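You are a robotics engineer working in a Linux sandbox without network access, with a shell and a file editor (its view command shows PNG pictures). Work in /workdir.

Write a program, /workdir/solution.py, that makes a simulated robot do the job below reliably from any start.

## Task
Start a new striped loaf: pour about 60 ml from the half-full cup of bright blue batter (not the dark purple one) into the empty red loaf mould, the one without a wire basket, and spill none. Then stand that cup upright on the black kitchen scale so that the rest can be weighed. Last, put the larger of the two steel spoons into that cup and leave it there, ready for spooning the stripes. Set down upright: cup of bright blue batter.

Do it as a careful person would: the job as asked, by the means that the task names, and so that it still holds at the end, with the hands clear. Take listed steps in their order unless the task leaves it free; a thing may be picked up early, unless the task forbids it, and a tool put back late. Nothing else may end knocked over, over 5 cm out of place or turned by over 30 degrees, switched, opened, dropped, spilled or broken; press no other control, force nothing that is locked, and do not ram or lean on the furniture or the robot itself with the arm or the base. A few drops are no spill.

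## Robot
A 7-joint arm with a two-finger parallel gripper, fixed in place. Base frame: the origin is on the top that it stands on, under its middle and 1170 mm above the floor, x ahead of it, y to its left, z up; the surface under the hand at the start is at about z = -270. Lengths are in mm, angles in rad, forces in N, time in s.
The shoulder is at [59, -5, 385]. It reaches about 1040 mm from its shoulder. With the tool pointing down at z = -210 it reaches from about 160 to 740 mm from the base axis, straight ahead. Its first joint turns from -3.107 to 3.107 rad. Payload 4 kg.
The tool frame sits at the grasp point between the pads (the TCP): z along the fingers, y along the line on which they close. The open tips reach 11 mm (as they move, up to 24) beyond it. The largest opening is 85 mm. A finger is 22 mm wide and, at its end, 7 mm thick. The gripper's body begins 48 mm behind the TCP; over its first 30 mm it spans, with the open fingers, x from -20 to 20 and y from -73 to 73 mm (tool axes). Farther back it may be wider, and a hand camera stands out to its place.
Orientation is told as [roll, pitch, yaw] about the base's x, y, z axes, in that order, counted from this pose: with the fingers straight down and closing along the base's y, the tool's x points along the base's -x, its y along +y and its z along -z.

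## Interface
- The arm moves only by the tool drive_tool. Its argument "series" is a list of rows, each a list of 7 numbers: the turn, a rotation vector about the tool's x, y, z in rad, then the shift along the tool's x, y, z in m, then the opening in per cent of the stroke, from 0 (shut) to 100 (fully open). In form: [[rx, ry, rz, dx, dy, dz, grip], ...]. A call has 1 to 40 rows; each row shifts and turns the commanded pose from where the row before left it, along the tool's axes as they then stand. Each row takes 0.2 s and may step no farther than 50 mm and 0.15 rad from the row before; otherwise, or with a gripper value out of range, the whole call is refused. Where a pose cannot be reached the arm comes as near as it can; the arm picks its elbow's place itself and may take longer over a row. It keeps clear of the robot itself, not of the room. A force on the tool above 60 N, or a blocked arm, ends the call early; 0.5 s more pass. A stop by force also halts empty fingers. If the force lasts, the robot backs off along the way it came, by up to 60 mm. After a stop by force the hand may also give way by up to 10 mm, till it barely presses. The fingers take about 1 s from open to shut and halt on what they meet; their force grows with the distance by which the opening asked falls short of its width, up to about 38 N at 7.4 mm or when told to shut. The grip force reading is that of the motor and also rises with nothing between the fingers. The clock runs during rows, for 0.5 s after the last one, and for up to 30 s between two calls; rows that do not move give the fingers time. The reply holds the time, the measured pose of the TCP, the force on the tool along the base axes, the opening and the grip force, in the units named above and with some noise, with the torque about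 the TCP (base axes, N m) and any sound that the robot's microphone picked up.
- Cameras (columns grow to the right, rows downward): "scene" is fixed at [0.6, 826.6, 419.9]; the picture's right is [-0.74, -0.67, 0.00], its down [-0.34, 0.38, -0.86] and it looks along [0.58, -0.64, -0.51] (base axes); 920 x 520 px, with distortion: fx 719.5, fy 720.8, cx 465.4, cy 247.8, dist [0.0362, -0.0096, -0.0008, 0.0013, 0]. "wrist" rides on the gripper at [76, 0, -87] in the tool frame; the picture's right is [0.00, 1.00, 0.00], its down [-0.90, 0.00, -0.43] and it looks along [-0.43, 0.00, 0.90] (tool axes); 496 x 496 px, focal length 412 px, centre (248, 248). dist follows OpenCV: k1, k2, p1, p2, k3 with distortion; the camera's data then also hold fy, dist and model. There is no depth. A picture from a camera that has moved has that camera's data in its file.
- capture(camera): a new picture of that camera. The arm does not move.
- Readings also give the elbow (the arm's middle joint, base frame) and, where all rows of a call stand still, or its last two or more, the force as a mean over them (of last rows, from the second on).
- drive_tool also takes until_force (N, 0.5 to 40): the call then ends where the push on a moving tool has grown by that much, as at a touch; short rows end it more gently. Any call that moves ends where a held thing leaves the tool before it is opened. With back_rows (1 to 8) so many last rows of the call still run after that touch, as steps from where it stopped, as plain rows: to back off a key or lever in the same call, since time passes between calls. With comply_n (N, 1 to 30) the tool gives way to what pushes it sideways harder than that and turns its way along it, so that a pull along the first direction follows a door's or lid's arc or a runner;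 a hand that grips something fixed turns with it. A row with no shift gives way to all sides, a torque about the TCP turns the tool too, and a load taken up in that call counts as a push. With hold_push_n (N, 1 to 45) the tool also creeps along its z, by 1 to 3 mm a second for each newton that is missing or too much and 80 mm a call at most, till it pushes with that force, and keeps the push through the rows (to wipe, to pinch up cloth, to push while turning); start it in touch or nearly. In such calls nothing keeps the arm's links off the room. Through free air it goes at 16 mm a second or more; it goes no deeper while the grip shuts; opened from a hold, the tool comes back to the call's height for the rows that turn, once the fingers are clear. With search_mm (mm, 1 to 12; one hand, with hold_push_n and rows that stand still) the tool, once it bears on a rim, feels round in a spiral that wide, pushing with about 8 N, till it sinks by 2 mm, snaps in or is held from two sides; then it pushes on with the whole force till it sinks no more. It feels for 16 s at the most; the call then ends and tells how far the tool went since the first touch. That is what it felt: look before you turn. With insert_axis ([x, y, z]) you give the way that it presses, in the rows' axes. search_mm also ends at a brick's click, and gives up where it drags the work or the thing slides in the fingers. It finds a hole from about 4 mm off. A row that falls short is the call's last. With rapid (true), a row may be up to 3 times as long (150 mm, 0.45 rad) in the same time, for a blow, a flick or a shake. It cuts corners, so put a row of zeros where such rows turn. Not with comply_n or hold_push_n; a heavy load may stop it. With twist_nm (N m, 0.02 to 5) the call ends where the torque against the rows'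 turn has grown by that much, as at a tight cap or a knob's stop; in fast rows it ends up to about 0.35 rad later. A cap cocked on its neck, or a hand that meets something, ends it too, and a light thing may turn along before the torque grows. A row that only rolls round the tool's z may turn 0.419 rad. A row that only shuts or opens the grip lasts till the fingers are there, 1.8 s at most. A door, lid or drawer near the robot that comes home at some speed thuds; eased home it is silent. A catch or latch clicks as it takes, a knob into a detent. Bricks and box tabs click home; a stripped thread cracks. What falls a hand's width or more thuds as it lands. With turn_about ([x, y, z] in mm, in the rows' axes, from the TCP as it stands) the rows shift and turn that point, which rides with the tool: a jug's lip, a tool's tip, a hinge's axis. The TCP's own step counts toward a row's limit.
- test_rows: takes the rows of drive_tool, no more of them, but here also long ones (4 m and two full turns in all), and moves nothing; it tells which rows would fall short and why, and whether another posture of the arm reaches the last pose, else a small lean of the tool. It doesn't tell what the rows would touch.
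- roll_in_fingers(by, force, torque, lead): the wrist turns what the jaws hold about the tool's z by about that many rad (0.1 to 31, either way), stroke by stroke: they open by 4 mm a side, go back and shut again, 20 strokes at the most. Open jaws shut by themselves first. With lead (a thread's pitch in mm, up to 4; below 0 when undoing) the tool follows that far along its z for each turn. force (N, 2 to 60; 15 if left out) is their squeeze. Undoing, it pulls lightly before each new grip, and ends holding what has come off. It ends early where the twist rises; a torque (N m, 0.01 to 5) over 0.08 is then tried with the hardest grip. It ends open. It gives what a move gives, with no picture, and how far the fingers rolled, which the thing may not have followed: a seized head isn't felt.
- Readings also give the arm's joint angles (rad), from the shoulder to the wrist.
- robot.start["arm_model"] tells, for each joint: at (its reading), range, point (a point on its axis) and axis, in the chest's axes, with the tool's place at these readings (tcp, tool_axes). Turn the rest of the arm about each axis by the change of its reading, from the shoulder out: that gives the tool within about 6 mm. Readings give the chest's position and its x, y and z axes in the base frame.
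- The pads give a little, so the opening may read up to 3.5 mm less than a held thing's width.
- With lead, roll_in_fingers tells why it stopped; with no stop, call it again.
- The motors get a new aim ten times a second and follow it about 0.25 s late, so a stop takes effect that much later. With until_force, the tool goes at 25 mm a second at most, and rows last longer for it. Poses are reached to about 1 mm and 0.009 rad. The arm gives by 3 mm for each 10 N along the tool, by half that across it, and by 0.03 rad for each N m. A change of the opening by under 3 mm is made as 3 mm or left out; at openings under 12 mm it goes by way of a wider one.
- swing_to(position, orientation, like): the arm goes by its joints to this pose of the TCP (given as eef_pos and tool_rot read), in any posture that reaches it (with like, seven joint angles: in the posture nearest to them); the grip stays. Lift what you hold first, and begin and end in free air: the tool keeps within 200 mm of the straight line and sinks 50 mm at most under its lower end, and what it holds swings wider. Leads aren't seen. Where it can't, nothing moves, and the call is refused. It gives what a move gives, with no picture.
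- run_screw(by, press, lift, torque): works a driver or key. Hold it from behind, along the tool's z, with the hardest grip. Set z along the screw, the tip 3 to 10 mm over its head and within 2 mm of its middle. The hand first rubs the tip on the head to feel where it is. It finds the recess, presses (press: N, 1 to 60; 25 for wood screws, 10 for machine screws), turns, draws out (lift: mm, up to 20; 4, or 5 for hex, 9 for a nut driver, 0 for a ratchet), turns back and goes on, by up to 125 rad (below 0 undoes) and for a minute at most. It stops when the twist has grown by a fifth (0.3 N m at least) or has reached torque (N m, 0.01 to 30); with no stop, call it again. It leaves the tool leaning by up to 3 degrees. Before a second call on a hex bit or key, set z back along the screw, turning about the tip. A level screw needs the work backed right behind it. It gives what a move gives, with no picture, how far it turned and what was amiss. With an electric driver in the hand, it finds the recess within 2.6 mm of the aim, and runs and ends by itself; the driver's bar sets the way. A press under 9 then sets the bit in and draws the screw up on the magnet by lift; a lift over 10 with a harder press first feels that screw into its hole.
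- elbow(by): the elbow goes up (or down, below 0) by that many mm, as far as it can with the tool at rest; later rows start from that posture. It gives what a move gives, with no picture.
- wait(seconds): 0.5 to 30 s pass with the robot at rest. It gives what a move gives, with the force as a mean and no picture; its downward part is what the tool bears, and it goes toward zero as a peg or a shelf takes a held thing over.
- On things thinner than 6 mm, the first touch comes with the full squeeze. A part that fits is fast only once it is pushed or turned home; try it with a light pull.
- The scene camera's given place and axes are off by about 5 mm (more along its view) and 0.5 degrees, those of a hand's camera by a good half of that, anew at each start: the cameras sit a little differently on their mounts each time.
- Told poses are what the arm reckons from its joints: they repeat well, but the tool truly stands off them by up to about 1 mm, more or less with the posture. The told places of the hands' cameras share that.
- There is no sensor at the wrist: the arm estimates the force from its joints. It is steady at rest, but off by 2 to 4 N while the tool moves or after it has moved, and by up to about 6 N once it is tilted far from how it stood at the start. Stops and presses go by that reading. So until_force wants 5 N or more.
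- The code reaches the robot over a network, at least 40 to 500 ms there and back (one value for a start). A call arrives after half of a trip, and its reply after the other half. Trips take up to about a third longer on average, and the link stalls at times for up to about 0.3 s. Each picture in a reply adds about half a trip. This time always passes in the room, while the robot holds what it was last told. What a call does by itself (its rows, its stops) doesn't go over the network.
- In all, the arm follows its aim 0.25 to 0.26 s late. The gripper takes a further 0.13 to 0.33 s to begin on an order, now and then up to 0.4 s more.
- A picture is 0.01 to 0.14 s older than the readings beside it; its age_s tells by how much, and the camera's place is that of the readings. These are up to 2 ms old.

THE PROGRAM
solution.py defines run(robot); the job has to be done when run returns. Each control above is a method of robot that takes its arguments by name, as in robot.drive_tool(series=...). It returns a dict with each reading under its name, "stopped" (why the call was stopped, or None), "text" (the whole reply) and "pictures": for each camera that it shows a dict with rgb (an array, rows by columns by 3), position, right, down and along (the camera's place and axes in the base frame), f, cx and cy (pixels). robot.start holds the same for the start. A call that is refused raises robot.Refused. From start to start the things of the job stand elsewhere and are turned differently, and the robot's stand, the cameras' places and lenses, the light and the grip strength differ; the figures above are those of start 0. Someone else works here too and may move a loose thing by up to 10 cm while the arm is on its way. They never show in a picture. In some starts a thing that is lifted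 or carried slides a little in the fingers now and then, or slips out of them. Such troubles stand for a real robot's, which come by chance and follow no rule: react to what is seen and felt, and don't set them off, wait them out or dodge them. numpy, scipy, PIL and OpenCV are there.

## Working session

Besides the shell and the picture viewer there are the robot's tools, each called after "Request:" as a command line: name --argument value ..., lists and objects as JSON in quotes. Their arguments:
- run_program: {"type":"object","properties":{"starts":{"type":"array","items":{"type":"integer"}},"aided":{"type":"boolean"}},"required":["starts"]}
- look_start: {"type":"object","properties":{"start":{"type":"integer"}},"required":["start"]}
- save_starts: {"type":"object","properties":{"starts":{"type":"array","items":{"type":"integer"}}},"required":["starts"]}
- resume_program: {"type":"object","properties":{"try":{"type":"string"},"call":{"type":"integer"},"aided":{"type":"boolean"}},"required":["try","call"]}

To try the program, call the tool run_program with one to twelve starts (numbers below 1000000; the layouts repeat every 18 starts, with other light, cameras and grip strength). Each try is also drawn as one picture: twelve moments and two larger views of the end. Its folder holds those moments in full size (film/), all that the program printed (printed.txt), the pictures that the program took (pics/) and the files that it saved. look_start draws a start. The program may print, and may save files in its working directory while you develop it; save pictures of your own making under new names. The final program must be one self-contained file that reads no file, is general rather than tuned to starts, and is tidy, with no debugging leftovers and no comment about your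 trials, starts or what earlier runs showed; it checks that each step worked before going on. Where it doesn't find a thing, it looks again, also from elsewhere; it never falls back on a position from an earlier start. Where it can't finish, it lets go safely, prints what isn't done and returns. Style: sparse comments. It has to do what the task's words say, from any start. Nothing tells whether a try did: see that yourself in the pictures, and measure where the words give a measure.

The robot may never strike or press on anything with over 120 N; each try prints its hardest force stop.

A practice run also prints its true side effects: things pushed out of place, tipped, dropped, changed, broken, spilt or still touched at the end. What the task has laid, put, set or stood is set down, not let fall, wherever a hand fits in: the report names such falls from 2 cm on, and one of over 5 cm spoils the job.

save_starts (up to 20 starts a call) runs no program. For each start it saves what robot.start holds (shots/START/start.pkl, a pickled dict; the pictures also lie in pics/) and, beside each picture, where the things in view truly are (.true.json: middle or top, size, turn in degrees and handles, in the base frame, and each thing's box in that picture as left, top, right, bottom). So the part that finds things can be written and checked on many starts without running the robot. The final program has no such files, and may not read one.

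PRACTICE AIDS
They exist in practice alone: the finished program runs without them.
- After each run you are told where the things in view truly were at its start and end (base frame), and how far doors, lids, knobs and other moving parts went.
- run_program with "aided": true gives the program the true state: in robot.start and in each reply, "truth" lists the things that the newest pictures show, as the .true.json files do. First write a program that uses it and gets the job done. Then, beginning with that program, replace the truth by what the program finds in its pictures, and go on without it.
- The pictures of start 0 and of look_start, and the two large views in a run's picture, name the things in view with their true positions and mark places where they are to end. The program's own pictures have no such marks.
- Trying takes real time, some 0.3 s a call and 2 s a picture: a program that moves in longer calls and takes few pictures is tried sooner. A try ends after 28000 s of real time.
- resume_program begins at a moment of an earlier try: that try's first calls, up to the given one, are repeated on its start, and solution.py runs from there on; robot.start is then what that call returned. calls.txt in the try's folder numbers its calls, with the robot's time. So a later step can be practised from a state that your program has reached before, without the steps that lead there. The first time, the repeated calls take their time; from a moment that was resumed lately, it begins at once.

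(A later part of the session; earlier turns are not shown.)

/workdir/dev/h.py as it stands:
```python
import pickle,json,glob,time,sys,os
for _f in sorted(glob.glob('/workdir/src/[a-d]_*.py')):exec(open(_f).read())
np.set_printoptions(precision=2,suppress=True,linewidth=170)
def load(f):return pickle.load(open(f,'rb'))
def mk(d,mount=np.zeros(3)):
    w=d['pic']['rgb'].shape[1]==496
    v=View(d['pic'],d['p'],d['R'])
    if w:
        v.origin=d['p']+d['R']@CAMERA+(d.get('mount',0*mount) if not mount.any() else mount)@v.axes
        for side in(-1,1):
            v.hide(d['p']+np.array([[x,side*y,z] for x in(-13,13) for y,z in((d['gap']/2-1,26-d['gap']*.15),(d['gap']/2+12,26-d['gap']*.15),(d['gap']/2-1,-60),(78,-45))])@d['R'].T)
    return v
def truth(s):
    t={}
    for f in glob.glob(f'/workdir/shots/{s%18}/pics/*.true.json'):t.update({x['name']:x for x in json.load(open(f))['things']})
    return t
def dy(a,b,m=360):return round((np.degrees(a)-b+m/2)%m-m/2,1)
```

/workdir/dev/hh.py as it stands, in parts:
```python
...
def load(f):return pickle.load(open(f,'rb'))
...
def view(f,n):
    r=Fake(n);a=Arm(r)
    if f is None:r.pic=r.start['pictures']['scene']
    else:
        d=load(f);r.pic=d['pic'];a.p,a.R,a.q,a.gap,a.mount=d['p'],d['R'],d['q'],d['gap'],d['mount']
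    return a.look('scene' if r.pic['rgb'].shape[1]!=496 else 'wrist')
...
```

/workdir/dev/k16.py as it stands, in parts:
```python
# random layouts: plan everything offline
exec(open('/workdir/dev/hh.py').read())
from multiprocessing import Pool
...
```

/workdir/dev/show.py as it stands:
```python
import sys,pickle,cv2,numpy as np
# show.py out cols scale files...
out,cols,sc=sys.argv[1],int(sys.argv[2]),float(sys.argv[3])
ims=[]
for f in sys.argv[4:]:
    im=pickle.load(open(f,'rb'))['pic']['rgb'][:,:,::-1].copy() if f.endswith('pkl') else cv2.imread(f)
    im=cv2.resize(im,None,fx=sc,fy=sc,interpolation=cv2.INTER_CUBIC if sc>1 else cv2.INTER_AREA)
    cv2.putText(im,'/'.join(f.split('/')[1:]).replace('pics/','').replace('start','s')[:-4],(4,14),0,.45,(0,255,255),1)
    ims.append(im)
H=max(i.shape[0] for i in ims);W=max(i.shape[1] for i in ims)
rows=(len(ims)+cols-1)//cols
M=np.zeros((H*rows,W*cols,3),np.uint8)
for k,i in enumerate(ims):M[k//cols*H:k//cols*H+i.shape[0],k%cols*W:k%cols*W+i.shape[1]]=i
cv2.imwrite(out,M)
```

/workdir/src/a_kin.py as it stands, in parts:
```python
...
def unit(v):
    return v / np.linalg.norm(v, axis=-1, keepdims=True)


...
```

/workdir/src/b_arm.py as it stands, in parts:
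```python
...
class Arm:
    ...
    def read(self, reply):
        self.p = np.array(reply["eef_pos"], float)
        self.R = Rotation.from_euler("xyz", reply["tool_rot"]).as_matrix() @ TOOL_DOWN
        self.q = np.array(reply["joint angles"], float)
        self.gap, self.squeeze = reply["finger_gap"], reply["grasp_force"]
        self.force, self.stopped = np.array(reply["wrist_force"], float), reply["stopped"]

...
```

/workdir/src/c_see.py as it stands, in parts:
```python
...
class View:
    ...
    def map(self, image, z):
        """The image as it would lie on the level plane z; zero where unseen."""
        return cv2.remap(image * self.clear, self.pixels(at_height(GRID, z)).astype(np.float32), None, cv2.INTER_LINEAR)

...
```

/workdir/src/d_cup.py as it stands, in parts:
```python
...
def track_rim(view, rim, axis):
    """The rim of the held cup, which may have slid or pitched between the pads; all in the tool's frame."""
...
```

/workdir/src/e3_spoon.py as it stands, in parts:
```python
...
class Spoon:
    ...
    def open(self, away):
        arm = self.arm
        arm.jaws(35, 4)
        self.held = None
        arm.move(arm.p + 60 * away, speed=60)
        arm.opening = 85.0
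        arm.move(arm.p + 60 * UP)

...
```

```bash
cd /workdir && cat src/a_kin.py src/b_arm.py; cat dev/log.py
```

```text
"""Pour 60 ml of blue batter into the empty mould, stand the cup on the scale, put the large spoon in it."""
from contextlib import suppress
from itertools import product

import cv2
import numpy as np
from scipy.ndimage import map_coordinates
from scipy.optimize import least_squares, minimize
from scipy.spatial.transform import Rotation

rad = np.radians
UP = np.array([0.0, 0.0, 1.0])
TOOL_DOWN = np.diag([-1.0, 1.0, -1.0])
COUNTER = -270.0
MOULD_TOP, PAN_TOP = COUNTER + 95, COUNTER + 19


class Trouble(Exception):
    """A step that cannot be completed."""


class Setback(Trouble):
    """A step that went wrong and is worth another try."""


def unit(v):
    return v / np.linalg.norm(v, axis=-1, keepdims=True)


def turn(vector):
    return Rotation.from_rotvec(vector).as_matrix()


def turn_between(a, b):
    return Rotation.from_matrix(b @ a.T).as_rotvec()


def heading(azimuth):
    return np.array([np.cos(azimuth), np.sin(azimuth), 0.0])


def yaw_of(vector):
    return np.arctan2(vector[1], vector[0])


def wrap(angle):
    return (angle + np.pi) % (2 * np.pi) - np.pi


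def bearing(point):
    return np.arctan2(point[1], point[0] - 60)


def aim(azimuth, dip, roll=0.0):
    """Tool axes with the fingers dipping below the heading and, unrolled, the camera on top."""
    z = np.cos(dip) * heading(azimuth) - np.sin(dip) * UP
    x = np.sin(dip) * heading(azimuth) + np.cos(dip) * UP
    return np.column_stack([x, np.cross(z, x), z]) @ turn([0, 0, roll])


def line(start, goal, speed, spin):
    """Poses 0.2 s apart on a straight line, eased at both ends."""
    shift, twist = goal[0] - start[0], turn_between(start[1], goal[1])
    count = int(np.ceil(7.5 * max(np.linalg.norm(shift) / speed, np.linalg.norm(twist) / spin, 0.1)))
    u = np.arange(1, count + 1) / count
    return [(start[0] + k * shift, turn(k * twist) @ start[1]) for k in u * u * (3 - 2 * u)]


class Kinematics:
    def __init__(self, start):
        model = start["arm_model"]
        chest, origin = np.array(start["chest axes"]).T, np.array(start["chest position"])
        self.at = np.array(model["at"])
        self.low, self.high = np.array(model["range"]).T
        self.points = np.array(model["point"]) @ chest.T + origin
        self.axes = unit(np.array(model["axis"]) @ chest.T)
        self.tcp = chest @ model["tcp"] + origin
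        self.tool = Rotation.from_matrix(chest @ np.array(model["tool_axes"]).T).as_matrix()
        tcp, tool, points, axes = self.forward(np.zeros(7))
        self.shoulder = np.array([*points[0, :2], points[1, 2]])
        self.upper, self.fore, self.hand = np.diff([points[1, 2], points[3, 2], points[5, 2], tcp[2]])
        self.wrist_signs = np.sign(np.diag(axes[4:] @ tool[:, [2, 1, 2]]))

    def forward(self, q):
        """TCP, tool axes, and a point on and the direction of each joint's axis."""
        R, shift = np.eye(3), np.zeros(3)
        points, axes = np.zeros((7, 3)), np.zeros((7, 3))
        for i, step in enumerate(turn(self.axes * (q - self.at)[:, None])):
            points[i], axes[i] = R @ self.points[i] + shift, R @ self.axes[i]
            R = R @ step
            shift = points[i] - R @ self.points[i]
        return R @ self.tcp + shift, R @ self.tool, points, axes

    def solve(self, p, R, q):
        """The joint angles nearest to q that reach the pose, or None."""
        low, high = self.low + 0.04, self.high - 0.04
        for _ in range(25):
            tcp, tool, points, axes = self.forward(q)
            error = np.r_[(p - tcp) / 400, turn_between(tool, R)]
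            if np.abs(error).max() < 1e-3:
                return q
            J = np.vstack([np.cross(axes, tcp - points).T / 400, axes.T])
            for _ in range(2):
                step = J.T @ np.linalg.solve(J @ J.T + 5e-4 * np.eye(6), error)
                J[:, ((q <= low) & (step < 0)) | ((q >= high) & (step > 0))] = 0
            q = np.clip(q + step * min(1, 0.3 / (np.abs(step).max() + 1e-9)), low, high)
        return None

    def mirror(self, q):
        """The same posture with the shoulder turned the way it was at the start."""
        return np.r_[wrap(q[0] + np.pi), -q[1], wrap(q[2] + np.pi), q[3:]] if self.at[1] < 0 else q

    def postures(self, p, R, swivel):
        """Both wrist solutions with the elbow swung out of the vertical plane by the swivel angle."""
        reach = p - self.hand * R[:, 2] - self.shoulder
        span, way = np.linalg.norm(reach), unit(reach)
        if span > self.upper + self.fore - 4:
            return []
        along = (span ** 2 + self.upper ** 2 - self.fore ** 2) / (2 * span)
        out = turn(-swivel * way) @ unit(UP - way * way[2])
        elbow = along * way + np.sqrt(max(self.upper ** 2 - along ** 2, 0)) * out
        q = np.zeros(7)
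        q[:2] = np.arctan2(elbow[1], elbow[0]), np.arccos(elbow[2] / self.upper)
        fore = (turn(q[0] * UP) @ turn([0, q[1], 0])).T @ unit(reach - elbow)
        q[2:4] = -np.arctan2(fore[1], fore[0]), np.arccos(fore[2])
        q = self.mirror(q)
        rest = self.forward(q)[1].T @ R
        first, last = np.arctan2(rest[1, 2], rest[0, 2]), np.arctan2(rest[2, 1], -rest[2, 0])
        bend = np.arccos(np.clip(rest[2, 2], -1, 1))
        found = []
        for wrist in ((first, bend, last), (first + np.pi, -bend, last + np.pi)):
            guess = np.r_[q[:4], wrap(np.array(wrist)) * self.wrist_signs]
            if self.margin(guess) > 0:
                found.append(self.solve(p, R, guess))
        return [q for q in found if q is not None]

    def margin(self, q):
        return np.minimum(q - self.low, self.high - q).min()


class Box:
    """An upright box: middle, half sizes, the heading of its first side and the radius of its corners."""

    def __init__(self, middle, half, yaw=0.0, corner=0.0):
        self.middle, self.half, self.yaw, self.corner = np.array(middle, float), np.array(half, float), yaw, corner
        self.axes = turn(yaw * UP)

    @classmethod
    def between(cls, low, high):
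        return cls(np.add(high, low) / 2, np.subtract(high, low) / 2)

    def distance(self, points):
        beyond = np.abs((points - self.middle) @ self.axes) - self.half
        aside = np.linalg.norm(np.maximum(beyond[..., :2] + self.corner, 0), axis=-1) - self.corner
        return np.hypot(np.maximum(aside, 0), np.maximum(beyond[..., 2], 0))

    def corners(self):
        return self.middle + (np.mgrid[-1:2:2, -1:2:2, -1:2:2].reshape(3, -1).T * self.half) @ self.axes.T


LAMP = Box.between([225, -200, 560], [500, 240, 1500])
KEEP_OUT = [LAMP,
            Box.between([-500, -400, COUNTER], [195, 210, 10]),
            Box.between([195, -400, COUNTER], [1200, -45, -40]),
            Box.between([515, -45, COUNTER], [1200, 215, -155]),
            Box.between([-500, -400, -1200], [1500, 660, COUNTER])]
CROWDED = Box.between([-500, -400, COUNTER], [1500, 660, -140])
CAMERA = np.array([76.0, 0.0, -87.0])
HAND = np.array([[0, 0, z, 47] for z in (-309, -260, -210, -160)] + [[0, 0, -105, 41]]
                + [[76, y, -102, 19] for y in (-30, 0, 30)] + [[0, y, -62, 20] for y in (-50, 50)], float)


class Arm:
    def __init__(self, robot):
        self.robot = robot
        self.kin = Kinematics(robot.start)
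        self.opening, self.mount = 85.0, np.zeros(3)
        self.read(robot.start)

    def read(self, reply):
        self.p = np.array(reply["eef_pos"], float)
        self.R = Rotation.from_euler("xyz", reply["tool_rot"]).as_matrix() @ TOOL_DOWN
        self.q = np.array(reply["joint angles"], float)
        self.gap, self.squeeze = reply["finger_gap"], reply["grasp_force"]
        self.force, self.stopped = np.array(reply["wrist_force"], float), reply["stopped"]

    def rows(self, poses):
        p, R, series = self.p, self.R, []
        for p_next, R_next in poses:
            step = np.r_[R.T @ turn_between(R, R_next), R.T @ (p_next - p) / 1000, self.opening / 0.85]
            series.append(np.minimum(step, 100).tolist())
            p, R = p_next, R_next
        return series

    def follow(self, poses, **stops):
        """Drive through the poses; False if the arm was stopped on the way."""
        for first in range(0, len(poses), 40):
            self.read(self.robot.drive_tool(series=self.rows(poses[first:first + 40]), **stops))
            if self.stopped:
                return False
        return True

    def move(self, p, R=None, speed=150, spin=0.5, **stops):
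        goal = (np.array(p, float), self.R if R is None else R)
        return self.follow(line((self.p, self.R), goal, speed, spin), **stops)

    def glide(self, p, R=None, **how):
        if not self.move(p, R, **how):
            raise Setback(f"the arm was stopped: {self.stopped}")

    def jaws(self, opening, rows=2):
        self.opening = float(np.clip(opening, 0, 85))
        self.follow([(self.p, self.R)] * rows)

    def raise_elbow(self):
        self.read(self.robot.elbow(by=150))

    def wait(self, seconds):
        self.read(self.robot.wait(seconds=seconds))

    def look(self, camera="wrist"):
        view = View(self.robot.capture(camera=camera)["pictures"][camera], self.p, self.R)
        if camera == "wrist":
            view.origin = self.p + self.R @ CAMERA + self.mount @ view.axes
            inner, tip = self.gap / 2 - 1, 27 - 0.15 * self.gap
            finger = np.array([[x, y, z] for x in (-13, 13)
                               for y, z in ((inner, tip), (inner + 12, tip), (inner, -60), (inner + 36, -45))])
            for side in (-1, 1):
                view.hide(self.p + (finger * [1, side, 1]) @ self.R.T)
        else:
            for point, radius in zip(*self.body(self.q)):
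                view.hide(point + 1.3 * radius * ring(unit(point - view.origin), np.linspace(0, 6, 12)))
        return view

    def body(self, q, opening=85):
        """Balls that stand for the links, the hand, its camera and its fingers."""
        p, R, joints, _ = self.kin.forward(q)
        hand = np.vstack([HAND, [[0, side * (opening / 2 + out), z, 14]
                                 for side in (-1, 1) for out, z in ((5, 0), (15, -28))]])
        links = np.vstack([np.linspace(joints[1], joints[3], 6), np.linspace(joints[3], joints[5], 5)])
        return np.vstack([links, p + hand[:, :3] @ R.T]), np.r_[np.full(11, 55.0), hand[:, 3]]

    def clearance(self, q, boxes=(), opening=85):
        points, radii = self.body(q, opening)
        return min((box.distance(points) - radii).min() for box in (*KEEP_OUT, *boxes))

    def rehearse(self, q, poses, boxes=(), opening=85):
        """The posture after straight moves from q through the poses; None if they are out of reach or touch a box."""
        last = self.kin.forward(q)[:2]
        for pose in poses:
            for step in line(last, pose, 350, 1.2):
                q = self.kin.solve(*step, q)
                if q is None or abs(q[5]) > 1.9 or q[3] < 0.15 or self.clearance(q, boxes, opening) < 0:
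                    return None
            last = pose
        return q

    def postures(self, p, R, boxes=()):
        """Postures that reach the pose without touching anything, the most comfortable first."""
        found = []
        for swivel in (0.1, 0.3, 0.55, 0.85, -0.2):
            for q in self.kin.postures(p, R, swivel):
                if abs(q[5]) < 1.85 and self.clearance(q, boxes) > 3:
                    strain = abs(swivel - 0.1) + 3 * max(0.35 - self.kin.margin(q), 0) + 2 * max(0.3 - abs(q[5]), 0)
                    found.append((strain + 0.1 * np.abs(q - self.q).sum(), q))
        return [q for _, q in sorted(found, key=lambda f: f[0])]

    def swing(self, goal):
        """Go by the joints, in pieces short enough for the arm to take the straight way."""
        for q in np.linspace(self.q, goal, int(np.abs(goal - self.q).max() / 0.9) + 2)[1:]:
            p, R = self.kin.forward(q)[:2]
            angles = Rotation.from_matrix(R @ TOOL_DOWN).as_euler("xyz")
            try:
                self.read(self.robot.swing_to(position=p.tolist(), orientation=angles.tolist(), like=q.tolist()))
            except self.robot.Refused:
                self.move(p, R)
            if self.stopped:
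                raise Setback(f"the arm was stopped: {self.stopped}")

    def hub(self, q):
        """A posture clear of everything, with the wrist as in q."""
        return self.kin.mirror(np.r_[1.6, 1.4, 0.4, 0.7, q[4:]])

    def go(self, goal):
        """Swing to a posture over the things on the counter, by way of the hub if need be."""
        for route in ([goal], [self.hub(self.q), goal], [self.hub(goal), goal],
                      [self.hub(self.q), self.hub(goal), goal]):
            way = np.vstack([np.linspace(a, b, 16) for a, b in zip([self.q] + route, route)])
            room = [self.clearance(q, [CROWDED]) for q in way]
            if min(room) >= min(25, room[0] - 5, room[-1] - 5):
                break
        for q in route:
            self.swing(q)

    def peer(self, target, azimuth, distance):
        """Look down at a place with the hand camera; None if no posture does that."""
        for dip, turned in ((55, 0), (45, 0), (55, -0.5), (45, 0.5)):
            R = aim(azimuth + turned, rad(dip))
            found = self.postures(target - R @ (CAMERA + distance * np.array([-0.33, 0, 0.94])), R, [CROWDED])
            if found:
                self.go(found[0])
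                return self.look()
        return None

    def get_ready(self):
        """Bring the elbow out from under or beside the lamp, and see how the hand camera sits."""
        first = self.look()
        if self.kin.forward(self.q)[2][3, 1] < 170 and abs(self.q[1]) > 1.2:
            self.swing(np.r_[self.q[0], np.sign(self.q[1]) * 1.46, self.q[2:]])
        self.swing(self.hub(self.q))
        self.mount = find_mount([self.look(), first])


import pickle as _pk, sys as _sys
np.set_printoptions(precision=2,suppress=True,linewidth=170)
_N=[0];_LAST={}
class _Spy:
    def __init__(s,robot):s._r=robot
    def __getattr__(s,k):return getattr(s._r,k)
    def capture(s,camera):
        r=s._r.capture(camera=camera);_LAST['r']=r;return r
_init=Arm.__init__
def _init2(self,robot):_init(self,_Spy(robot))
Arm.__init__=_init2
_look=Arm.look
def _who(k):
    f=_sys._getframe(k);out=[]
    while f and f.f_code.co_name!='run':
        if f.f_code.co_name not in('peer','views','follow','move','glide','swing','go','<genexpr>'):out.append(f.f_code.co_name)
        f=f.f_back
    return '.'.join(out[:2][::-1]) or 'run'
def note(*a):open('moves.txt','a').write('# '+' '.join(str(x) for x in a)+'\n')
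def _look2(self,camera='wrist'):
    v=_look(self,camera);r=_LAST['r']
    name=f'{_N[0]:02d}_{_who(2)}_{camera[0]}';_N[0]+=1;note(name)
    _pk.dump(dict(pic=r['pictures'][camera],p=self.p,R=self.R,q=self.q,truth=r.get('truth'),gap=self.gap,mount=self.mount),open(name+'.pkl','wb'))
    return v
Arm.look=_look2
_read=Arm.read
def _read2(self,r):
    _read(self,r);self.reply=r
    extra=[l for l in r.get('text','').split('\n') if any(w in l for w in('sound','leant','short','heard','thud'))]
    open('moves.txt','a').write(f"{r['clock']} {_who(2)} {self.p.round(1)} q{self.q} F{self.force} gap {self.gap} {self.squeeze} {self.stopped or ''} {extra or ''}\n")
Arm.read=_read2
def _spy(name):
    f=globals()[name]
    def g(*a,**k):
        o=f(*a,**k)
        note(name,*[(x.middle,round(np.degrees(x.yaw),1)) if isinstance(x,Box) else np.round(x,2) for x in (o if isinstance(o,tuple) else [o])]);return o
    globals()[name]=g
for _n in('find_mount','find_mould','find_scale','find_cup','find_spoon','track_rim','handle_score'):_spy(_n)
_CALLS=[0]
def _getattr(s,k):
    a=getattr(s._r,k)
    if k in('drive_tool','swing_to','elbow','wait','test_rows'):
        def f(*x,**y):_CALLS[0]+=1;return a(*x,**y)
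        return f
    return a
_Spy.__getattr__=_getattr
def _cap(s,camera):
    _CALLS[0]+=1;r=s._r.capture(camera=camera);_LAST['r']=r;return r
_Spy.capture=_cap
_fs=fit_spoon
def fit_spoon(*a):
    o=_fs(*a);note('fit_spoon',o[0][0].round(1),Rotation.from_matrix(o[0][1]).as_euler('xyz',degrees=True).round(1),round(o[1],2));return o
```

```bash
cd /workdir && ls runs | tail -12; ls runs/024_start43; cat runs/024_start43/printed.txt; cat dev/e16.py
```

```text
022_start30
022_start34
024_start36
024_start38
024_start40
024_start43
024_start46
024_start47
024_start49
024_start51
024_start52
024_start53
00___init__.__init___s.pkl
01_get_ready_w.pkl
02_get_ready_w.pkl
03_survey.locate_w.pkl
04_survey.locate_w.pkl
05_survey.locate_w.pkl
06_survey.locate_w.pkl
07_survey_w.pkl
08_take.locate_w.pkl
09_take_w.pkl
10_take_w.pkl
11_take_w.pkl
12_take.check_w.pkl
13_take.check_w.pkl
14_bring_to_mould.check_w.pkl
15_pour.check_w.pkl
16_bring_to_scale.changed_s.pkl
17_bring_over.check_w.pkl
18_bring_to_scale.changed_s.pkl
19_stand.check_w.pkl
20_on_pan.locate_w.pkl
21_poured_w.pkl
calls.txt
film
film.png
moves.txt
pics
printed.txt
solution.py
V0 213.5 pool 49.1


def run(robot):
    j=Job(robot);b=j.bench;j.arm.get_ready();b.survey();j.cup.take()
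    real=b.mould;ch=b.changed
    b.mould=Box([min(real.middle[0],700)-30,real.middle[1]+122,real.middle[2]],real.half,0.0)
    b.changed=lambda rim:False
    fake=b.mould
    j.cup.bring_to_mould()
    j.cup.pour(TILT + (TILT_FILL - j.cup.filled) / ML_PER_DEGREE)
    b.mould=real;b.changed=ch
    j.weigh()
    b.mould=fake
    print('V0',round(j.cup.filled,1),'pool',round(b.poured(),1))
```

```bash
cd /workdir
cat src/d_cup.py; for s in 36 40 43 47; do echo == $s; grep -n -E "track_rim|pour\.|take\.check" runs/024_start$s/moves.txt | cut -c1-210; done
```

```text
RIM, CUP_HEIGHT, TAPER = 44.3, 99.0, 0.09
BORE, DEPTH = 42.6, 97.5


def fit_rim(view, rim, axis, standing=False):
    """Refine the middle and axis of the cup's rim by the two edges of its bead; also gives the share seen."""
    fits = [snap_rim(view, rim, axis, standing, spans) for spans in ((2.5, 1.2), (7, 3, 1.2))]
    return max(fits, key=lambda fit: fit[2])


def snap_rim(view, rim, axis, standing, spans):
    shade, batter = np.log(view.rgb[..., 0] + 25), view.blueness()
    freedoms = np.eye(6)[:2 if standing else 6]

    def misses(rays, rim, axis):
        spokes = unit(view.origin + rays * ((rim - view.origin) @ axis / (rays @ axis))[:, None] - rim)
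        return ((rim + RIM * spokes - view.origin) * unit(np.cross(rays, np.cross(axis, spokes)))).sum(1)

    def moved(change):
        return rim + change[:3], unit(axis + change[3:] / 50)

    for span in spans:
        spokes = ring(axis, np.linspace(0, 2 * np.pi, 180, endpoint=False))
        across = unit(np.cross(rim + RIM * spokes - view.origin, np.cross(axis, spokes)))
        strips = (rim + RIM * spokes)[:, None] + across[:, None] * np.arange(-span - 1.5, span + 1.55, 0.1)[:, None]
        profile = cv2.blur(view.sample(shade, strips), (1, 3))
        steps = profile[:, 8:] - profile[:, :-8]
        first, second = steps[:, :-22], steps[:, 22:]
        bead = np.sqrt(np.abs(first * second)) * np.where(first * second < 0, 1, 0.5)
        points = strips[np.arange(180), bead.argmax(1) + 15]
        inside = (np.abs(view.pixels(points) - view.centre) < view.centre - 8).all(1) & (view.sample(batter, points) < 0)
        rays = (points - view.origin)[inside & (bead.max(1) > 0.04)]
        if len(rays) < 20:
            return rim, axis, 0.0
        x = least_squares(lambda x: np.r_[misses(rays, *moved(x @ freedoms)), 0.01 * x], np.zeros(len(freedoms)),
                          loss="cauchy", f_scale=span / 6).x
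        rim, axis = moved(x @ freedoms)
    return rim, axis, (np.abs(misses(rays, rim, axis)) < 0.3).sum() / max(inside.sum(), 100)


def track_rim(view, rim, axis):
    """The rim of the held cup, which may have slid or pitched between the pads; all in the tool's frame."""
    best = rim, axis, 0.0
    for shift in ([0, 0, 0], [7, 0, 0], [0, 0, 8], [-7, 0, 0], [0, 0, -8]):
        for pitch in rad([0, -8, 8, -16, 16]):
            T = view.R @ turn([0, pitch, 0])
            found = fit_rim(view, view.p + T @ (rim + shift), T @ axis)
            if found[2] > best[2]:
                best = view.R.T @ (found[0] - view.p), view.R.T @ found[1], found[2]
        if best[2] > 0.78:
            break
    return best


def cup_box(rim):
    return Box(rim - CUP_HEIGHT / 2 * UP, [RIM + 1, RIM + 1, CUP_HEIGHT / 2], corner=RIM + 1)


def find_cup(view, floor=COUNTER, blue=True):
    """The rim's middle of a standing cup: a pale ring over a disc that is, or is not, bright blue."""
    ridge = np.clip(cv2.morphologyEx(view.rgb.min(2), cv2.MORPH_TOPHAT, np.ones((9, 9))) / 25, 0.01, 2)
    batter = np.where(view.glare(), np.float32(0.2), view.blueness())

    def parts(u, v):
        r = np.hypot(u, v)
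        disc = contrast_mask(r < 35, (r > 60) & (r < 72)) if blue else -1.0 * (r < 35) / (r < 35).sum()
        return disc, contrast_mask(abs(r - RIM) < 2, abs(abs(r - RIM) - 6) < 2)

    xy, _, score = match([view.map(batter, floor + 45), view.map(ridge, floor + CUP_HEIGHT)], parts, 74, [0.0])
    rim, _, seen = fit_rim(view, np.r_[xy, floor + CUP_HEIGHT], UP, standing=True)
    return rim, score * min(seen / 0.8, 1)


def shore_scores(view, rim, depths):
    """For each depth under the rim, how well a level edge of the batter shows there."""
    spokes = ring(UP, np.linspace(0, 2 * np.pi, 120, endpoint=False))
    spokes = spokes[spokes @ (view.origin - rim) < 25]
    shore = rim - depths[:, None, None] * UP + (BORE - TAPER * depths)[:, None, None] * spokes
    above, below = (np.stack([view.sample(view.rgb[..., k], shore + lift * UP) for k in range(3)], -1)
                    for lift in (0.5, -0.5))
    return (np.minimum(np.linalg.norm(above - below, axis=-1), 20) * view.sample(view.clear, shore)).mean(1)


def volume(depth):
    """Millilitres in the upright cup when the surface lies this far under the rim."""
    top, bottom = BORE - TAPER * np.array([depth, DEPTH])
    return np.pi * (DEPTH - depth) * (top ** 2 + top * bottom + bottom ** 2) / 3000


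def pool_volume(view, mould):
    """Rough millilitres of batter in the mould, from the area of its pool."""
    floor = Box(mould.middle, mould.half - [8, 8, 0], mould.yaw).distance(at_height(GRID, COUNTER + 9)) <= 0
    blue = (floor & (view.map(view.blueness(), COUNTER + 9) > 0)).astype(np.uint8)
    area = cv2.morphologyEx(blue, cv2.MORPH_CLOSE, np.ones((9, 9))).sum() * CELL ** 2
    return area * 12.5 / 1000
== 36
39:# 12_take.check_w
40:# track_rim [40.09  0.4  -8.91] [ 0.91  0.01 -0.41] 0.92
42:# 13_take.check_w
43:# track_rim [40.09  0.37 -8.88] [ 0.91  0.01 -0.41] 0.92
53:# track_rim [40.82  0.53 -7.22] [ 0.92  0.01 -0.39] 0.96
54:79.0 pour.tilt [671.5 415.3 -72.4] q[ 0.62  1.58  0.44  1.28  0.72 -0.99  0.36] F[ 1.7 -0.8 -0.4] gap 76.0 17.3  
55:# 15_pour.check_w
56:# track_rim [40.82  0.36 -7.14] [ 0.92  0.01 -0.39] 0.8
57:83.8 pour.tilt [656.4 438.7 -88.3] q[ 0.78  1.8   0.64  1.24  0.28 -1.27  1.19] F[ 1.3 -0.5  1.7] gap 76.0 17.1  
58:90.5 pour.wait [656.4 438.2 -88.4] q[ 0.78  1.8   0.64  1.24  0.28 -1.27  1.19] F[ 1.1 -0.3  2.1] gap 76.0 16.9  
59:96.9 pour.tilt [642.7 406.3 -81.5] q[ 0.39  1.66  0.12  1.29  0.81 -1.11 -0.23] F[1.3 1.3 1.4] gap 75.1 14.0  
60:102.6 pour.wait [642.9 406.3 -81.4] q[ 0.39  1.66  0.13  1.29  0.81 -1.11 -0.23] F[1.4 1.3 1.6] gap 75.1 13.1  
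67:# track_rim [47.43  0.15 -6.48] [ 0.94  0.01 -0.34] 0.8
73:# track_rim [47.55  0.37 -6.68] [ 0.94  0.01 -0.34] 0.84
== 40
39:# 12_take.check_w
40:# track_rim [39.68  0.39 -9.5 ] [ 0.91  0.01 -0.41] 0.89
42:# 13_take.check_w
43:# track_rim [39.64  0.4  -9.44] [ 0.91  0.01 -0.42] 0.88
53:# track_rim [41.67  0.54 -7.15] [ 0.93 -0.   -0.36] 0.91
54:82.9 pour.tilt [671.6 403.9 -73.8] q[ 0.55  1.58  0.36  1.28  0.78 -0.99  0.4 ] F[ 0.5  0.5 -2.1] gap 75.9 17.7  
55:# 15_pour.check_w
56:# track_rim [41.69  0.58 -7.24] [ 0.94  0.   -0.35] 0.81
57:87.9 pour.tilt [657.7 429.3 -89.9] q[ 0.69  1.76  0.55  1.23  0.42 -1.25  1.23] F[ 1.9 -0.4 -1.9] gap 75.9 18.5  
58:94.9 pour.wait [657.9 429.  -89.8] q[ 0.69  1.76  0.55  1.23  0.42 -1.25  1.23] F[ 1.6 -0.5 -1.5] gap 75.9 17.7  
59:101.4 pour.tilt [643.9 398.4 -82.2] q[ 0.34  1.69  0.07  1.26  0.84 -1.13 -0.19] F[ 1.3 -0.5 -0.2] gap 75.9 17.6  
60:107.2 pour.wait [643.6 398.2 -82.6] q[ 0.34  1.69  0.07  1.26  0.84 -1.13 -0.19] F[ 1.3 -0.3 -0.8] gap 75.9 18.0  
67:# track_rim [41.85  0.5  -7.21] [ 0.93  0.   -0.36] 0.89
73:# track_rim [44.93  0.18 -4.02] [ 0.96  0.   -0.26] 0.92
== 43
39:# 12_take.check_w
40:# track_rim [40.73 -0.04 -9.49] [ 0.92 -0.01 -0.39] 0.92
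42:# 13_take.check_w
43:# track_rim [40.7  -0.03 -9.39] [ 0.92 -0.01 -0.39] 0.93
53:# track_rim [37.48  0.4  -8.32] [ 0.92  0.01 -0.4 ] 0.92
54:68.0 pour.tilt [659.1 464.1 -71.8] q[ 0.75  1.62  0.56  1.22  0.67 -1.    0.24] F[-2.4 -1.2 -2.9] gap 78.0 13.4  
55:# 15_pour.check_w
56:# track_rim [37.63  0.16 -8.46] [ 0.92  0.02 -0.4 ] 0.78
57:73.4 pour.tilt [642.7 487.1 -88.6] q[ 0.9   1.85  0.77  1.17  0.19 -1.23  1.07] F[-2. -1.  0.] gap 76.9 12.3  
58:80.0 pour.wait [643.  486.8 -88.4] q[ 0.9   1.85  0.76  1.17  0.2  -1.23  1.07] F[-2.2 -1.   0.2] gap 76.9 10.8  
59:86.6 pour.tilt [634.9 454.1 -79.9] q[ 0.53  1.67  0.24  1.22  0.74 -1.11 -0.35] F[-1.4 -1.1 -1.5] gap 76.4 12.0  
60:92.2 pour.wait [634.9 454.1 -79.8] q[ 0.53  1.67  0.24  1.22  0.74 -1.11 -0.35] F[-1.5 -1.1 -1.6] gap 76.4 11.8  
67:# track_rim [43.47  0.17 -5.49] [ 0.93  0.   -0.38] 0.81
73:# track_rim [47.48 -0.45  1.02] [ 0.97 -0.02 -0.25] 0.97
== 47
39:# 12_take.check_w
40:# track_rim [39.6  0.4 -9.9] [ 0.91  0.01 -0.41] 0.92
42:# 13_take.check_w
43:# track_rim [39.58  0.59 -9.88] [ 0.91  0.   -0.41] 0.89
53:# track_rim [42.65  0.72 -6.96] [ 0.94  0.01 -0.34] 0.92
54:73.0 pour.tilt [607.1 423.3 -74.3] q[ 0.71  1.61  0.51  1.43  0.66 -1.2   0.43] F[-1.3 -0.8  1.9] gap 76.5 14.8  
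55:# 15_pour.check_w
56:# track_rim [42.7   0.57 -6.89] [ 0.94  0.02 -0.34] 0.83
57:77.3 pour.tilt [589.9 445.7 -89. ] q[ 0.87  1.81  0.67  1.38  0.3  -1.42  1.19] F[0.6 1.3 2.3] gap 76.5 14.7  
58:84.0 pour.wait [590.2 445.7 -88.8] q[ 0.87  1.81  0.67  1.38  0.3  -1.42  1.19] F[0.7 1.5 2.9] gap 76.5 14.9  
59:90.2 pour.tilt [579.9 412.9 -83.5] q[ 0.47  1.69  0.19  1.41  0.73 -1.32 -0.15] F[0.6 1.3 3. ] gap 76.5 14.2  
60:95.8 pour.wait [579.9 413.1 -83.4] q[ 0.47  1.69  0.19  1.41  0.73 -1.32 -0.15] F[0.5 1.4 3. ] gap 76.5 14.8  
67:# track_rim [42.7   0.8  -7.01] [ 0.94  0.01 -0.35] 0.82
73:# track_rim [43.21  0.8  -7.29] [ 0.94  0.   -0.35] 0.8
```

```bash
cd /workdir && cat dev/disp.py; python3 dev/disp.py runs/024_start*/*on_pan*_w.pkl; ls runs/024_start*/*on_pan*
```

```text
exec(open('/workdir/dev/h.py').read())
ims=[]
for f in sys.argv[1:]:
    d=load(f);v=mk(d);s=int(f.split('start')[1].split('/')[0]);P=np.array(truth(s)['kitchen scale pan']['top'])
    u,w=np.meshgrid(np.arange(-50,50,.5),np.arange(80,125,.5))
    im=cv2.remap(v.rgb,v.pixels(P+np.stack([-u,w,0*u],-1)).astype(np.float32),None,cv2.INTER_CUBIC)[...,::-1].clip(0,255).astype(np.uint8).copy()
    cv2.putText(im,f[5:].replace('start','s')[:10],(2,12),0,.45,(0,255,255),1);ims.append(im)
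while len(ims)%6:ims.append(0*ims[0])
cv2.imwrite('/tmp/m.png',np.vstack([np.hstack(ims[i:i+6]) for i in range(0,len(ims),6)]))
runs/024_start36/20_on_pan.locate_w.pkl
runs/024_start38/20_on_pan.locate_w.pkl
runs/024_start40/20_on_pan.locate_w.pkl
runs/024_start43/20_on_pan.locate_w.pkl
runs/024_start46/20_on_pan.locate_w.pkl
runs/024_start47/20_on_pan.locate_w.pkl
runs/024_start49/20_on_pan.locate_w.pkl
runs/024_start51/20_on_pan.locate_w.pkl
runs/024_start52/20_on_pan.locate_w.pkl
runs/024_start53/20_on_pan.locate_w.pkl
```

View /tmp/m.png

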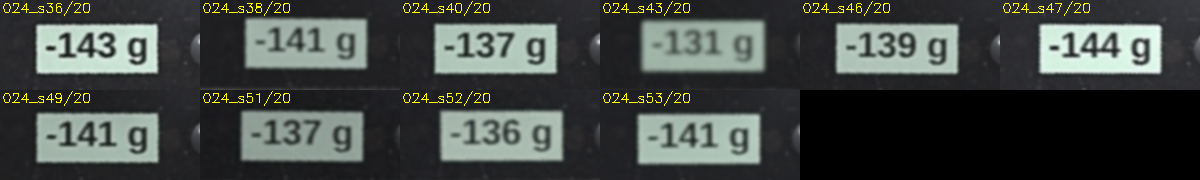

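```bash
cd /workdir && cat dev/hh.py; python3 - <<'E'
import pickle,json
d=pickle.load(open('runs/024_start43/15_pour.check_w.pkl','rb'))
print(d['truth'] if not isinstance(d['truth'],list) else [t for t in d['truth'] if 'blue' in str(t)])
d=pickle.load(open('runs/024_start43/17_bring_over.check_w.pkl','rb'))
print(d['truth'] if not isinstance(d['truth'],list) else [t for t in d['truth'] if 'blue' in str(t)])
E
python3 dev/show.py /tmp/m.png 5 0.6 runs/024_start*/17_bring_over.check_w.pkl
```

```text
import pickle,json,glob,time,sys,os
for _f in sorted(glob.glob('/workdir/src/*.py')):exec(open(_f).read())
np.set_printoptions(precision=2,suppress=True,linewidth=170)
def note(*a):pass
def load(f):return pickle.load(open(f,'rb'))
def truth(s):
    t={}
    for f in glob.glob(f'/workdir/shots/{s%18}/pics/*.true.json'):t.update({x['name']:x for x in json.load(open(f))['things']})
    return t
def dy(a,b,m=360):return round((np.degrees(a)-b+m/2)%m-m/2,1)
class Fake:
    def __init__(s,n):s.start=load(f'/workdir/shots/{n%18}/start.pkl')
    def capture(s,camera):return {'pictures':{camera:s.pic}}
def view(f,n):
    r=Fake(n);a=Arm(r)
    if f is None:r.pic=r.start['pictures']['scene']
    else:
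        d=load(f);r.pic=d['pic'];a.p,a.R,a.q,a.gap,a.mount=d['p'],d['R'],d['q'],d['gap'],d['mount']
    return a.look('scene' if r.pic['rgb'].shape[1]!=496 else 'wrist')
_t0=truth
def truth(s):
    t=_t0(s);P=t['kitchen scale pan']['top'];t['kitchen scale']={'centre':[P[0],P[1]+18,-260],'yaw':180};return t
[{'name': 'cup of blue batter', 'centre': [666.0, 467.0, -79.0], 'size': [88.0, 86.0, 100.0], 'yaw': 22.0, 'tilt': 50, 'foot_top_z': [-158.0, -1.0]}]
[{'name': 'cup of blue batter', 'centre': [640.0, 461.0, -84.0], 'size': [88.0, 86.0, 100.0], 'yaw': -75.0, 'tilt': 3, 'foot_top_z': [-136.0, -31.0]}]
```

View /tmp/m.png

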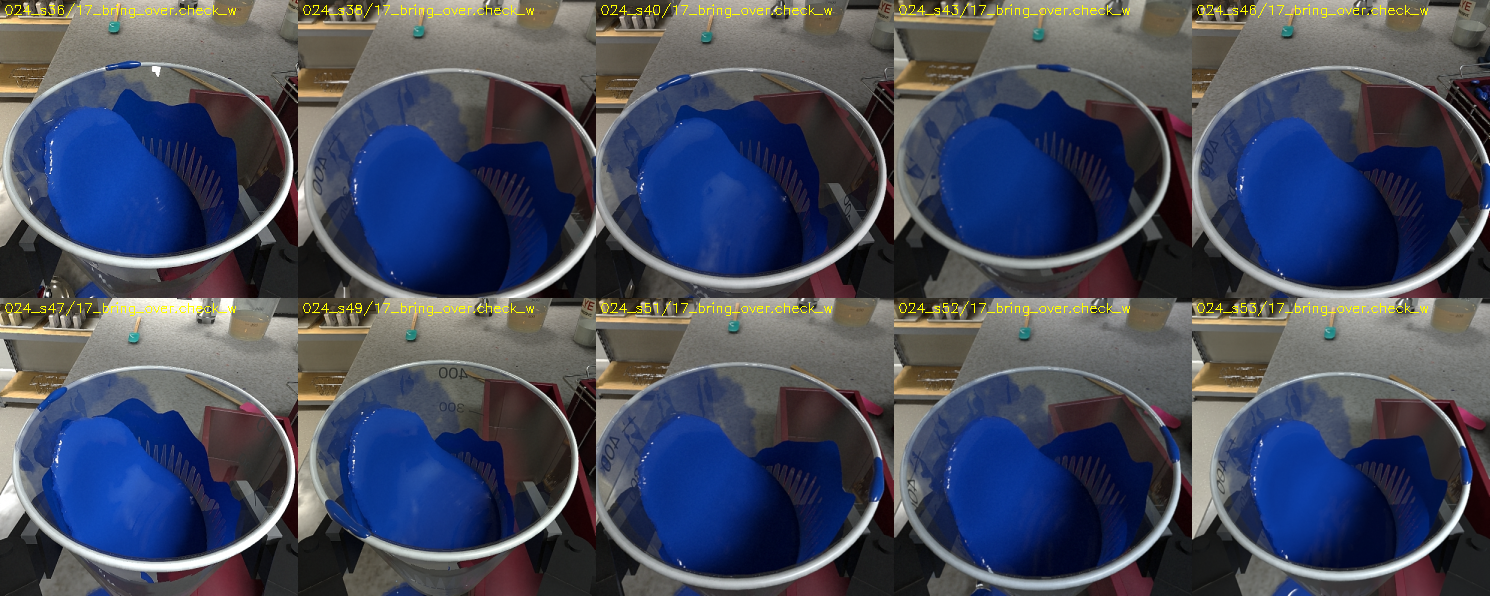

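```bash
cd /workdir && sed -n 1,3p runs/024_start43/calls.txt | cut -c1-300; cat > dev/t1.py <<'E'
exec(open('/workdir/dev/hh.py').read())
import re
from multiprocessing import Pool
def one(D):
    s=int(D.split('start')[1]);L=open(D+'/moves.txt').read().split('\n')
    fs=sorted(f for f in glob.glob(D+'/*check_w.pkl'))
    out=[]
    for f in fs:
        n=os.path.basename(f)[:-4]
        i=L.index('# '+n)
        if 'track_rim' not in L[i+1]:continue
        a=np.array([float(x) for x in re.findall(r'-?\d+\.\d*',L[i+1])])
        v=view(f,s);r,ax,seen=track_rim(v,a[:3],unit(a[3:6]))
        out.append((n,r,ax,seen))
    return D,out
with Pool(8) as p:R=p.map(one,sorted(glob.glob('runs/024_start*'))+sorted(glob.glob('runs/022_start*')))
pickle.dump(R,open('/tmp/t1.pkl','wb'))
for D,out in R:
    print(D[5:],' | '.join(f"{np.degrees(np.arcsin(ax[1])):.1f},{np.degrees(np.arctan2(-ax[2],ax[0])):.1f}({seen:.2f})" for n,r,ax,seen in out))
E
python3 dev/t1.py
```

```text
1 0.1 s capture
2 0.2 s capture
3 1.5 s swing_to
024_start36 0.5,24.3(0.91) | 0.6,24.5(0.92) | 0.5,23.1(0.94) | 0.8,23.2(0.80) | 0.3,20.1(0.79) | 0.4,19.6(0.84)
024_start38 0.2,23.0(0.88) | 0.2,23.2(0.91) | -0.3,22.8(0.78) | 0.3,22.8(0.80) | 0.3,23.7(0.87) | 0.1,23.5(0.78)
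024_start40 0.4,24.5(0.88) | 0.4,24.5(0.87) | -0.2,20.8(0.88) | 0.2,20.5(0.81) | 0.1,21.2(0.89) | 0.0,15.3(0.90)
024_start43 -0.8,23.1(0.92) | -0.8,23.2(0.93) | 0.8,23.6(0.92) | 1.3,23.4(0.77) | 0.1,22.1(0.80) | -1.2,14.3(0.97)
024_start46 0.2,24.0(0.94) | 0.3,24.2(0.94) | -0.3,23.9(0.88) | 1.9,21.6(0.73) | 2.0,22.8(0.89) | 0.5,16.5(0.87)
024_start47 0.3,23.9(0.93) | 0.3,24.0(0.89) | 0.8,20.0(0.94) | 1.1,20.0(0.83) | 0.8,20.3(0.82) | 0.9,20.0(0.78)
024_start49 -0.1,24.1(0.99) | -0.0,24.2(0.99) | -0.5,23.8(0.93) | 0.4,21.4(0.81) | 1.0,23.5(0.94) | 1.1,22.8(0.93)
024_start51 0.1,22.5(0.97) | 0.1,22.7(0.96) | 0.1,22.5(0.85) | 0.2,22.8(0.85) | 0.4,22.6(0.80) | 0.4,22.6(0.83)
024_start52 -0.4,23.7(0.88) | -0.3,23.7(0.90) | -0.3,23.2(0.87) | -0.2,23.0(0.83) | -0.4,23.7(0.82) | -0.7,23.9(0.90)
024_start53 -0.2,23.8(0.98) | -0.1,23.9(0.99) | -0.1,23.7(0.94) | 0.2,23.3(0.85) | -0.2,24.1(0.83) | -0.2,24.2(0.98)
022_start0 0.3,24.2(0.97) | 0.4,24.3(0.97) | 0.8,22.1(0.76) | 0.7,21.9(0.78) | 0.3,20.3(0.86) | 0.4,19.8(0.90)
022_start10 0.5,24.3(0.95) | 1.9,24.4(0.97) | 1.7,23.9(0.94) | 1.8,24.3(0.90) | 1.9,24.5(0.94) | 0.5,21.0(0.92)
022_start20 0.6,23.7(0.99) | 0.6,23.6(0.96) | -0.1,23.8(0.79) | 0.6,24.0(0.83) | 0.6,24.1(0.97) | 0.4,23.9(0.95)
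022_start22 0.6,23.2(0.99) | 0.6,23.2(1.00) | 0.5,23.0(0.89) | 0.4,22.9(0.89) | 0.2,23.6(0.92) | 0.2,23.6(0.95)
022_start24 0.0,23.0(0.88) | 0.2,23.2(0.91) | -0.4,23.0(0.86) | -0.1,22.8(0.78) | 0.0,23.5(1.00) | -0.1,23.3(0.88)
022_start26 -0.0,22.7(0.96) | -0.1,22.8(0.94) | -0.8,22.8(0.92) | -0.4,22.6(0.82) | -0.4,22.9(0.94) | -0.4,23.1(0.92)
022_start29 0.2,23.7(0.90) | 0.2,23.8(0.88) | -0.6,23.6(0.86) | -0.4,23.3(0.77) | 0.2,23.9(0.94) | -0.1,23.9(0.84)
022_start3 -0.2,23.5(0.91) | -0.2,23.5(0.91) | -1.0,22.6(0.77) | -0.3,22.5(0.76) | -1.0,23.2(0.86) | 0.2,23.4(0.83)
022_start30 -0.3,23.3(0.85) | 0.1,23.4(0.89) | -0.9,23.2(0.79) | -0.2,23.1(0.86) | -0.3,23.6(0.92) | -0.8,15.8(0.89)
022_start34 -0.1,23.6(0.88) | -0.2,23.5(0.90) | -0.8,16.1(0.81) | -0.1,15.9(0.85) | 2.2,15.9(0.86) | 0.7,13.4(0.90)
```

```bash
cd /workdir && ls -d runs/019* runs/020* runs/022* | tr '\n' ' '; ls runs/020_start3 | tr '\n' ' '; echo; ls runs/022_start3 | tr '\n' ' '; echo; ls runs/019_start11 | tr '\n' ' '; cat runs/024_start43/calls.txt | wc -l; grep -n "" runs/024_start43/calls.txt | sed -n 40,75p | tr '\n' ';'
```

```text
runs/019_start1 runs/019_start11 runs/019_start14 runs/019_start2 runs/019_start4 runs/019_start6 runs/019_start7 runs/019_start9 runs/020_start10 runs/020_start11 runs/020_start12 runs/020_start13 runs/020_start15 runs/020_start16 runs/020_start17 runs/020_start3 runs/020_start5 runs/020_start8 runs/022_start0 runs/022_start10 runs/022_start20 runs/022_start22 runs/022_start24 runs/022_start26 runs/022_start29 runs/022_start3 runs/022_start30 runs/022_start34 00_survey_w.pkl 01_survey_w.pkl 02_survey.locate_w.pkl 03_survey.locate_w.pkl 04_survey_w.pkl 05_take_cup.locate_cup_w.pkl 06_take_cup_w.pkl 07_take_cup_w.pkl 08_take_cup_w.pkl 09_take_cup.check_cup_w.pkl 10_take_cup.check_cup_w.pkl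 11_pour.check_cup_w.pkl 12_pour.check_cup_w.pkl 13_pour_w.pkl 14_pour.check_cup_w.pkl 15_stand_cup.check_cup_w.pkl 16_run_w.pkl 17_run_w.pkl 18_run_w.pkl calls.txt film film.png moves.txt pics printed.txt solution.py 
00_run_s.pkl 01_work.get_ready_w.pkl 02_work.get_ready_w.pkl 03_survey.locate_w.pkl 04_survey.locate_w.pkl 05_work.survey_w.pkl 06_take.locate_w.pkl 07_pour_and_weigh.take_w.pkl 08_pour_and_weigh.take_w.pkl 09_pour_and_weigh.take_w.pkl 10_take.check_w.pkl 11_take.check_w.pkl 12_bring_to_mould.SPY_w.pkl 13_bring_to_mould.SPY_s.pkl 14_bring_to_mould.SPY_w.pkl 15_bring_to_mould.SPY_s.pkl 16_bring_to_mould.SPY_w.pkl 17_bring_to_mould.SPY_s.pkl 18_bring_to_mould.check_w.pkl 19_pour.check_w.pkl 20_stand.check_w.pkl 21_stand.SPY_w.pkl 22_stand.SPY_s.pkl 23_stand.SPY_w.pkl 24_stand.SPY_s.pkl 25_stand.check_w.pkl 26_pour_and_weigh.locate_w.pkl 27_work.AFTER_POUR_w.pkl 28_take.locate_w.pkl 29_take.fetch_w.pkl 30_put_in_cup.check_w.pkl 31_put_in_cup.check_w.pkl 32_put_in_cup.sight_cup_w.pkl 33_put_spoon.sight_cup_w.pkl calls.txt film film.png moves.txt pics printed.txt solution.py 
00_survey_w.pkl 01_survey_w.pkl 02_survey.locate_w.pkl 03_survey.locate_w.pkl 04_survey.locate_w.pkl 05_survey.locate_w.pkl 06_survey_w.pkl 07_take_cup.locate_cup_w.pkl 08_take_cup_w.pkl 09_take_cup_w.pkl 10_take_cup_w.pkl 11_take_cup.check_cup_w.pkl 12_take_cup.check_cup_w.pkl 13_tilt.check_cup_w.pkl 14_tilt.check_cup_w.pkl 15_tilt.check_cup_w.pkl 16_pour.check_cup_w.pkl 17_tilt.check_cup_w.pkl 18_pour.check_cup_w.pkl 19_stand_cup.check_cup_w.pkl 20_weigh_w.pkl 21_run_w.pkl 22_run_w.pkl 23_run_w.pkl calls.txt film film.png moves.txt pics printed.txt solution.py 69
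40:40 63.3 s elbow;41:41 63.4 s capture;42:42 68.0 s drive_tool;43:43 68.1 s capture;44:44 73.4 s drive_tool;45:45 80.0 s wait;46:46 86.6 s drive_tool;47:47 92.2 s wait;48:48 92.3 s capture;49:49 95.7 s drive_tool;50:50 96.6 s elbow;51:51 99.3 s drive_tool;52:52 100.2 s elbow;53:53 100.3 s capture;54:54 107.8 s drive_tool;55:55 109.2 s elbow;56:56 109.3 s capture;57:57 112.5 s drive_tool;58:58 112.6 s capture;59:59 114.5 s drive_tool;60:60 116.6 s drive_tool;61:61 118.4 s drive_tool;62:62 121.3 s drive_tool;63:63 123.0 s drive_tool;64:64 125.4 s swing_to;65:65 127.6 s swing_to;66:66 127.7 s capture;67:67 130.5 s swing_to;68:68 132.9 s swing_to;69:69 133.0 s capture;
```

```bash
cd /workdir && for s in 11 6 2 14 7; do ls runs/019_start$s/*check_cup* | sed -n '5,6p' ; done | tr '\n' ' ' > /tmp/l; cat /tmp/l; python3 dev/show.py /tmp/m.png 5 0.62 $(for s in 11 6 2 14 7; do ls runs/019_start$s/*check_cup* | sed -n '5p' ; done) $(for s in 11 6 2 14 7; do ls runs/019_start$s/*check_cup* | sed -n '6p' ; done)
```

```text
runs/019_start11/15_tilt.check_cup_w.pkl runs/019_start11/16_pour.check_cup_w.pkl runs/019_start6/13_tilt.check_cup_w.pkl runs/019_start6/14_pour.check_cup_w.pkl runs/019_start2/13_tilt.check_cup_w.pkl runs/019_start2/14_pour.check_cup_w.pkl runs/019_start14/13_tilt.check_cup_w.pkl runs/019_start14/14_pour.check_cup_w.pkl runs/019_start7/13_tilt.check_cup_w.pkl runs/019_start7/14_pour.check_cup_w.pkl 
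```

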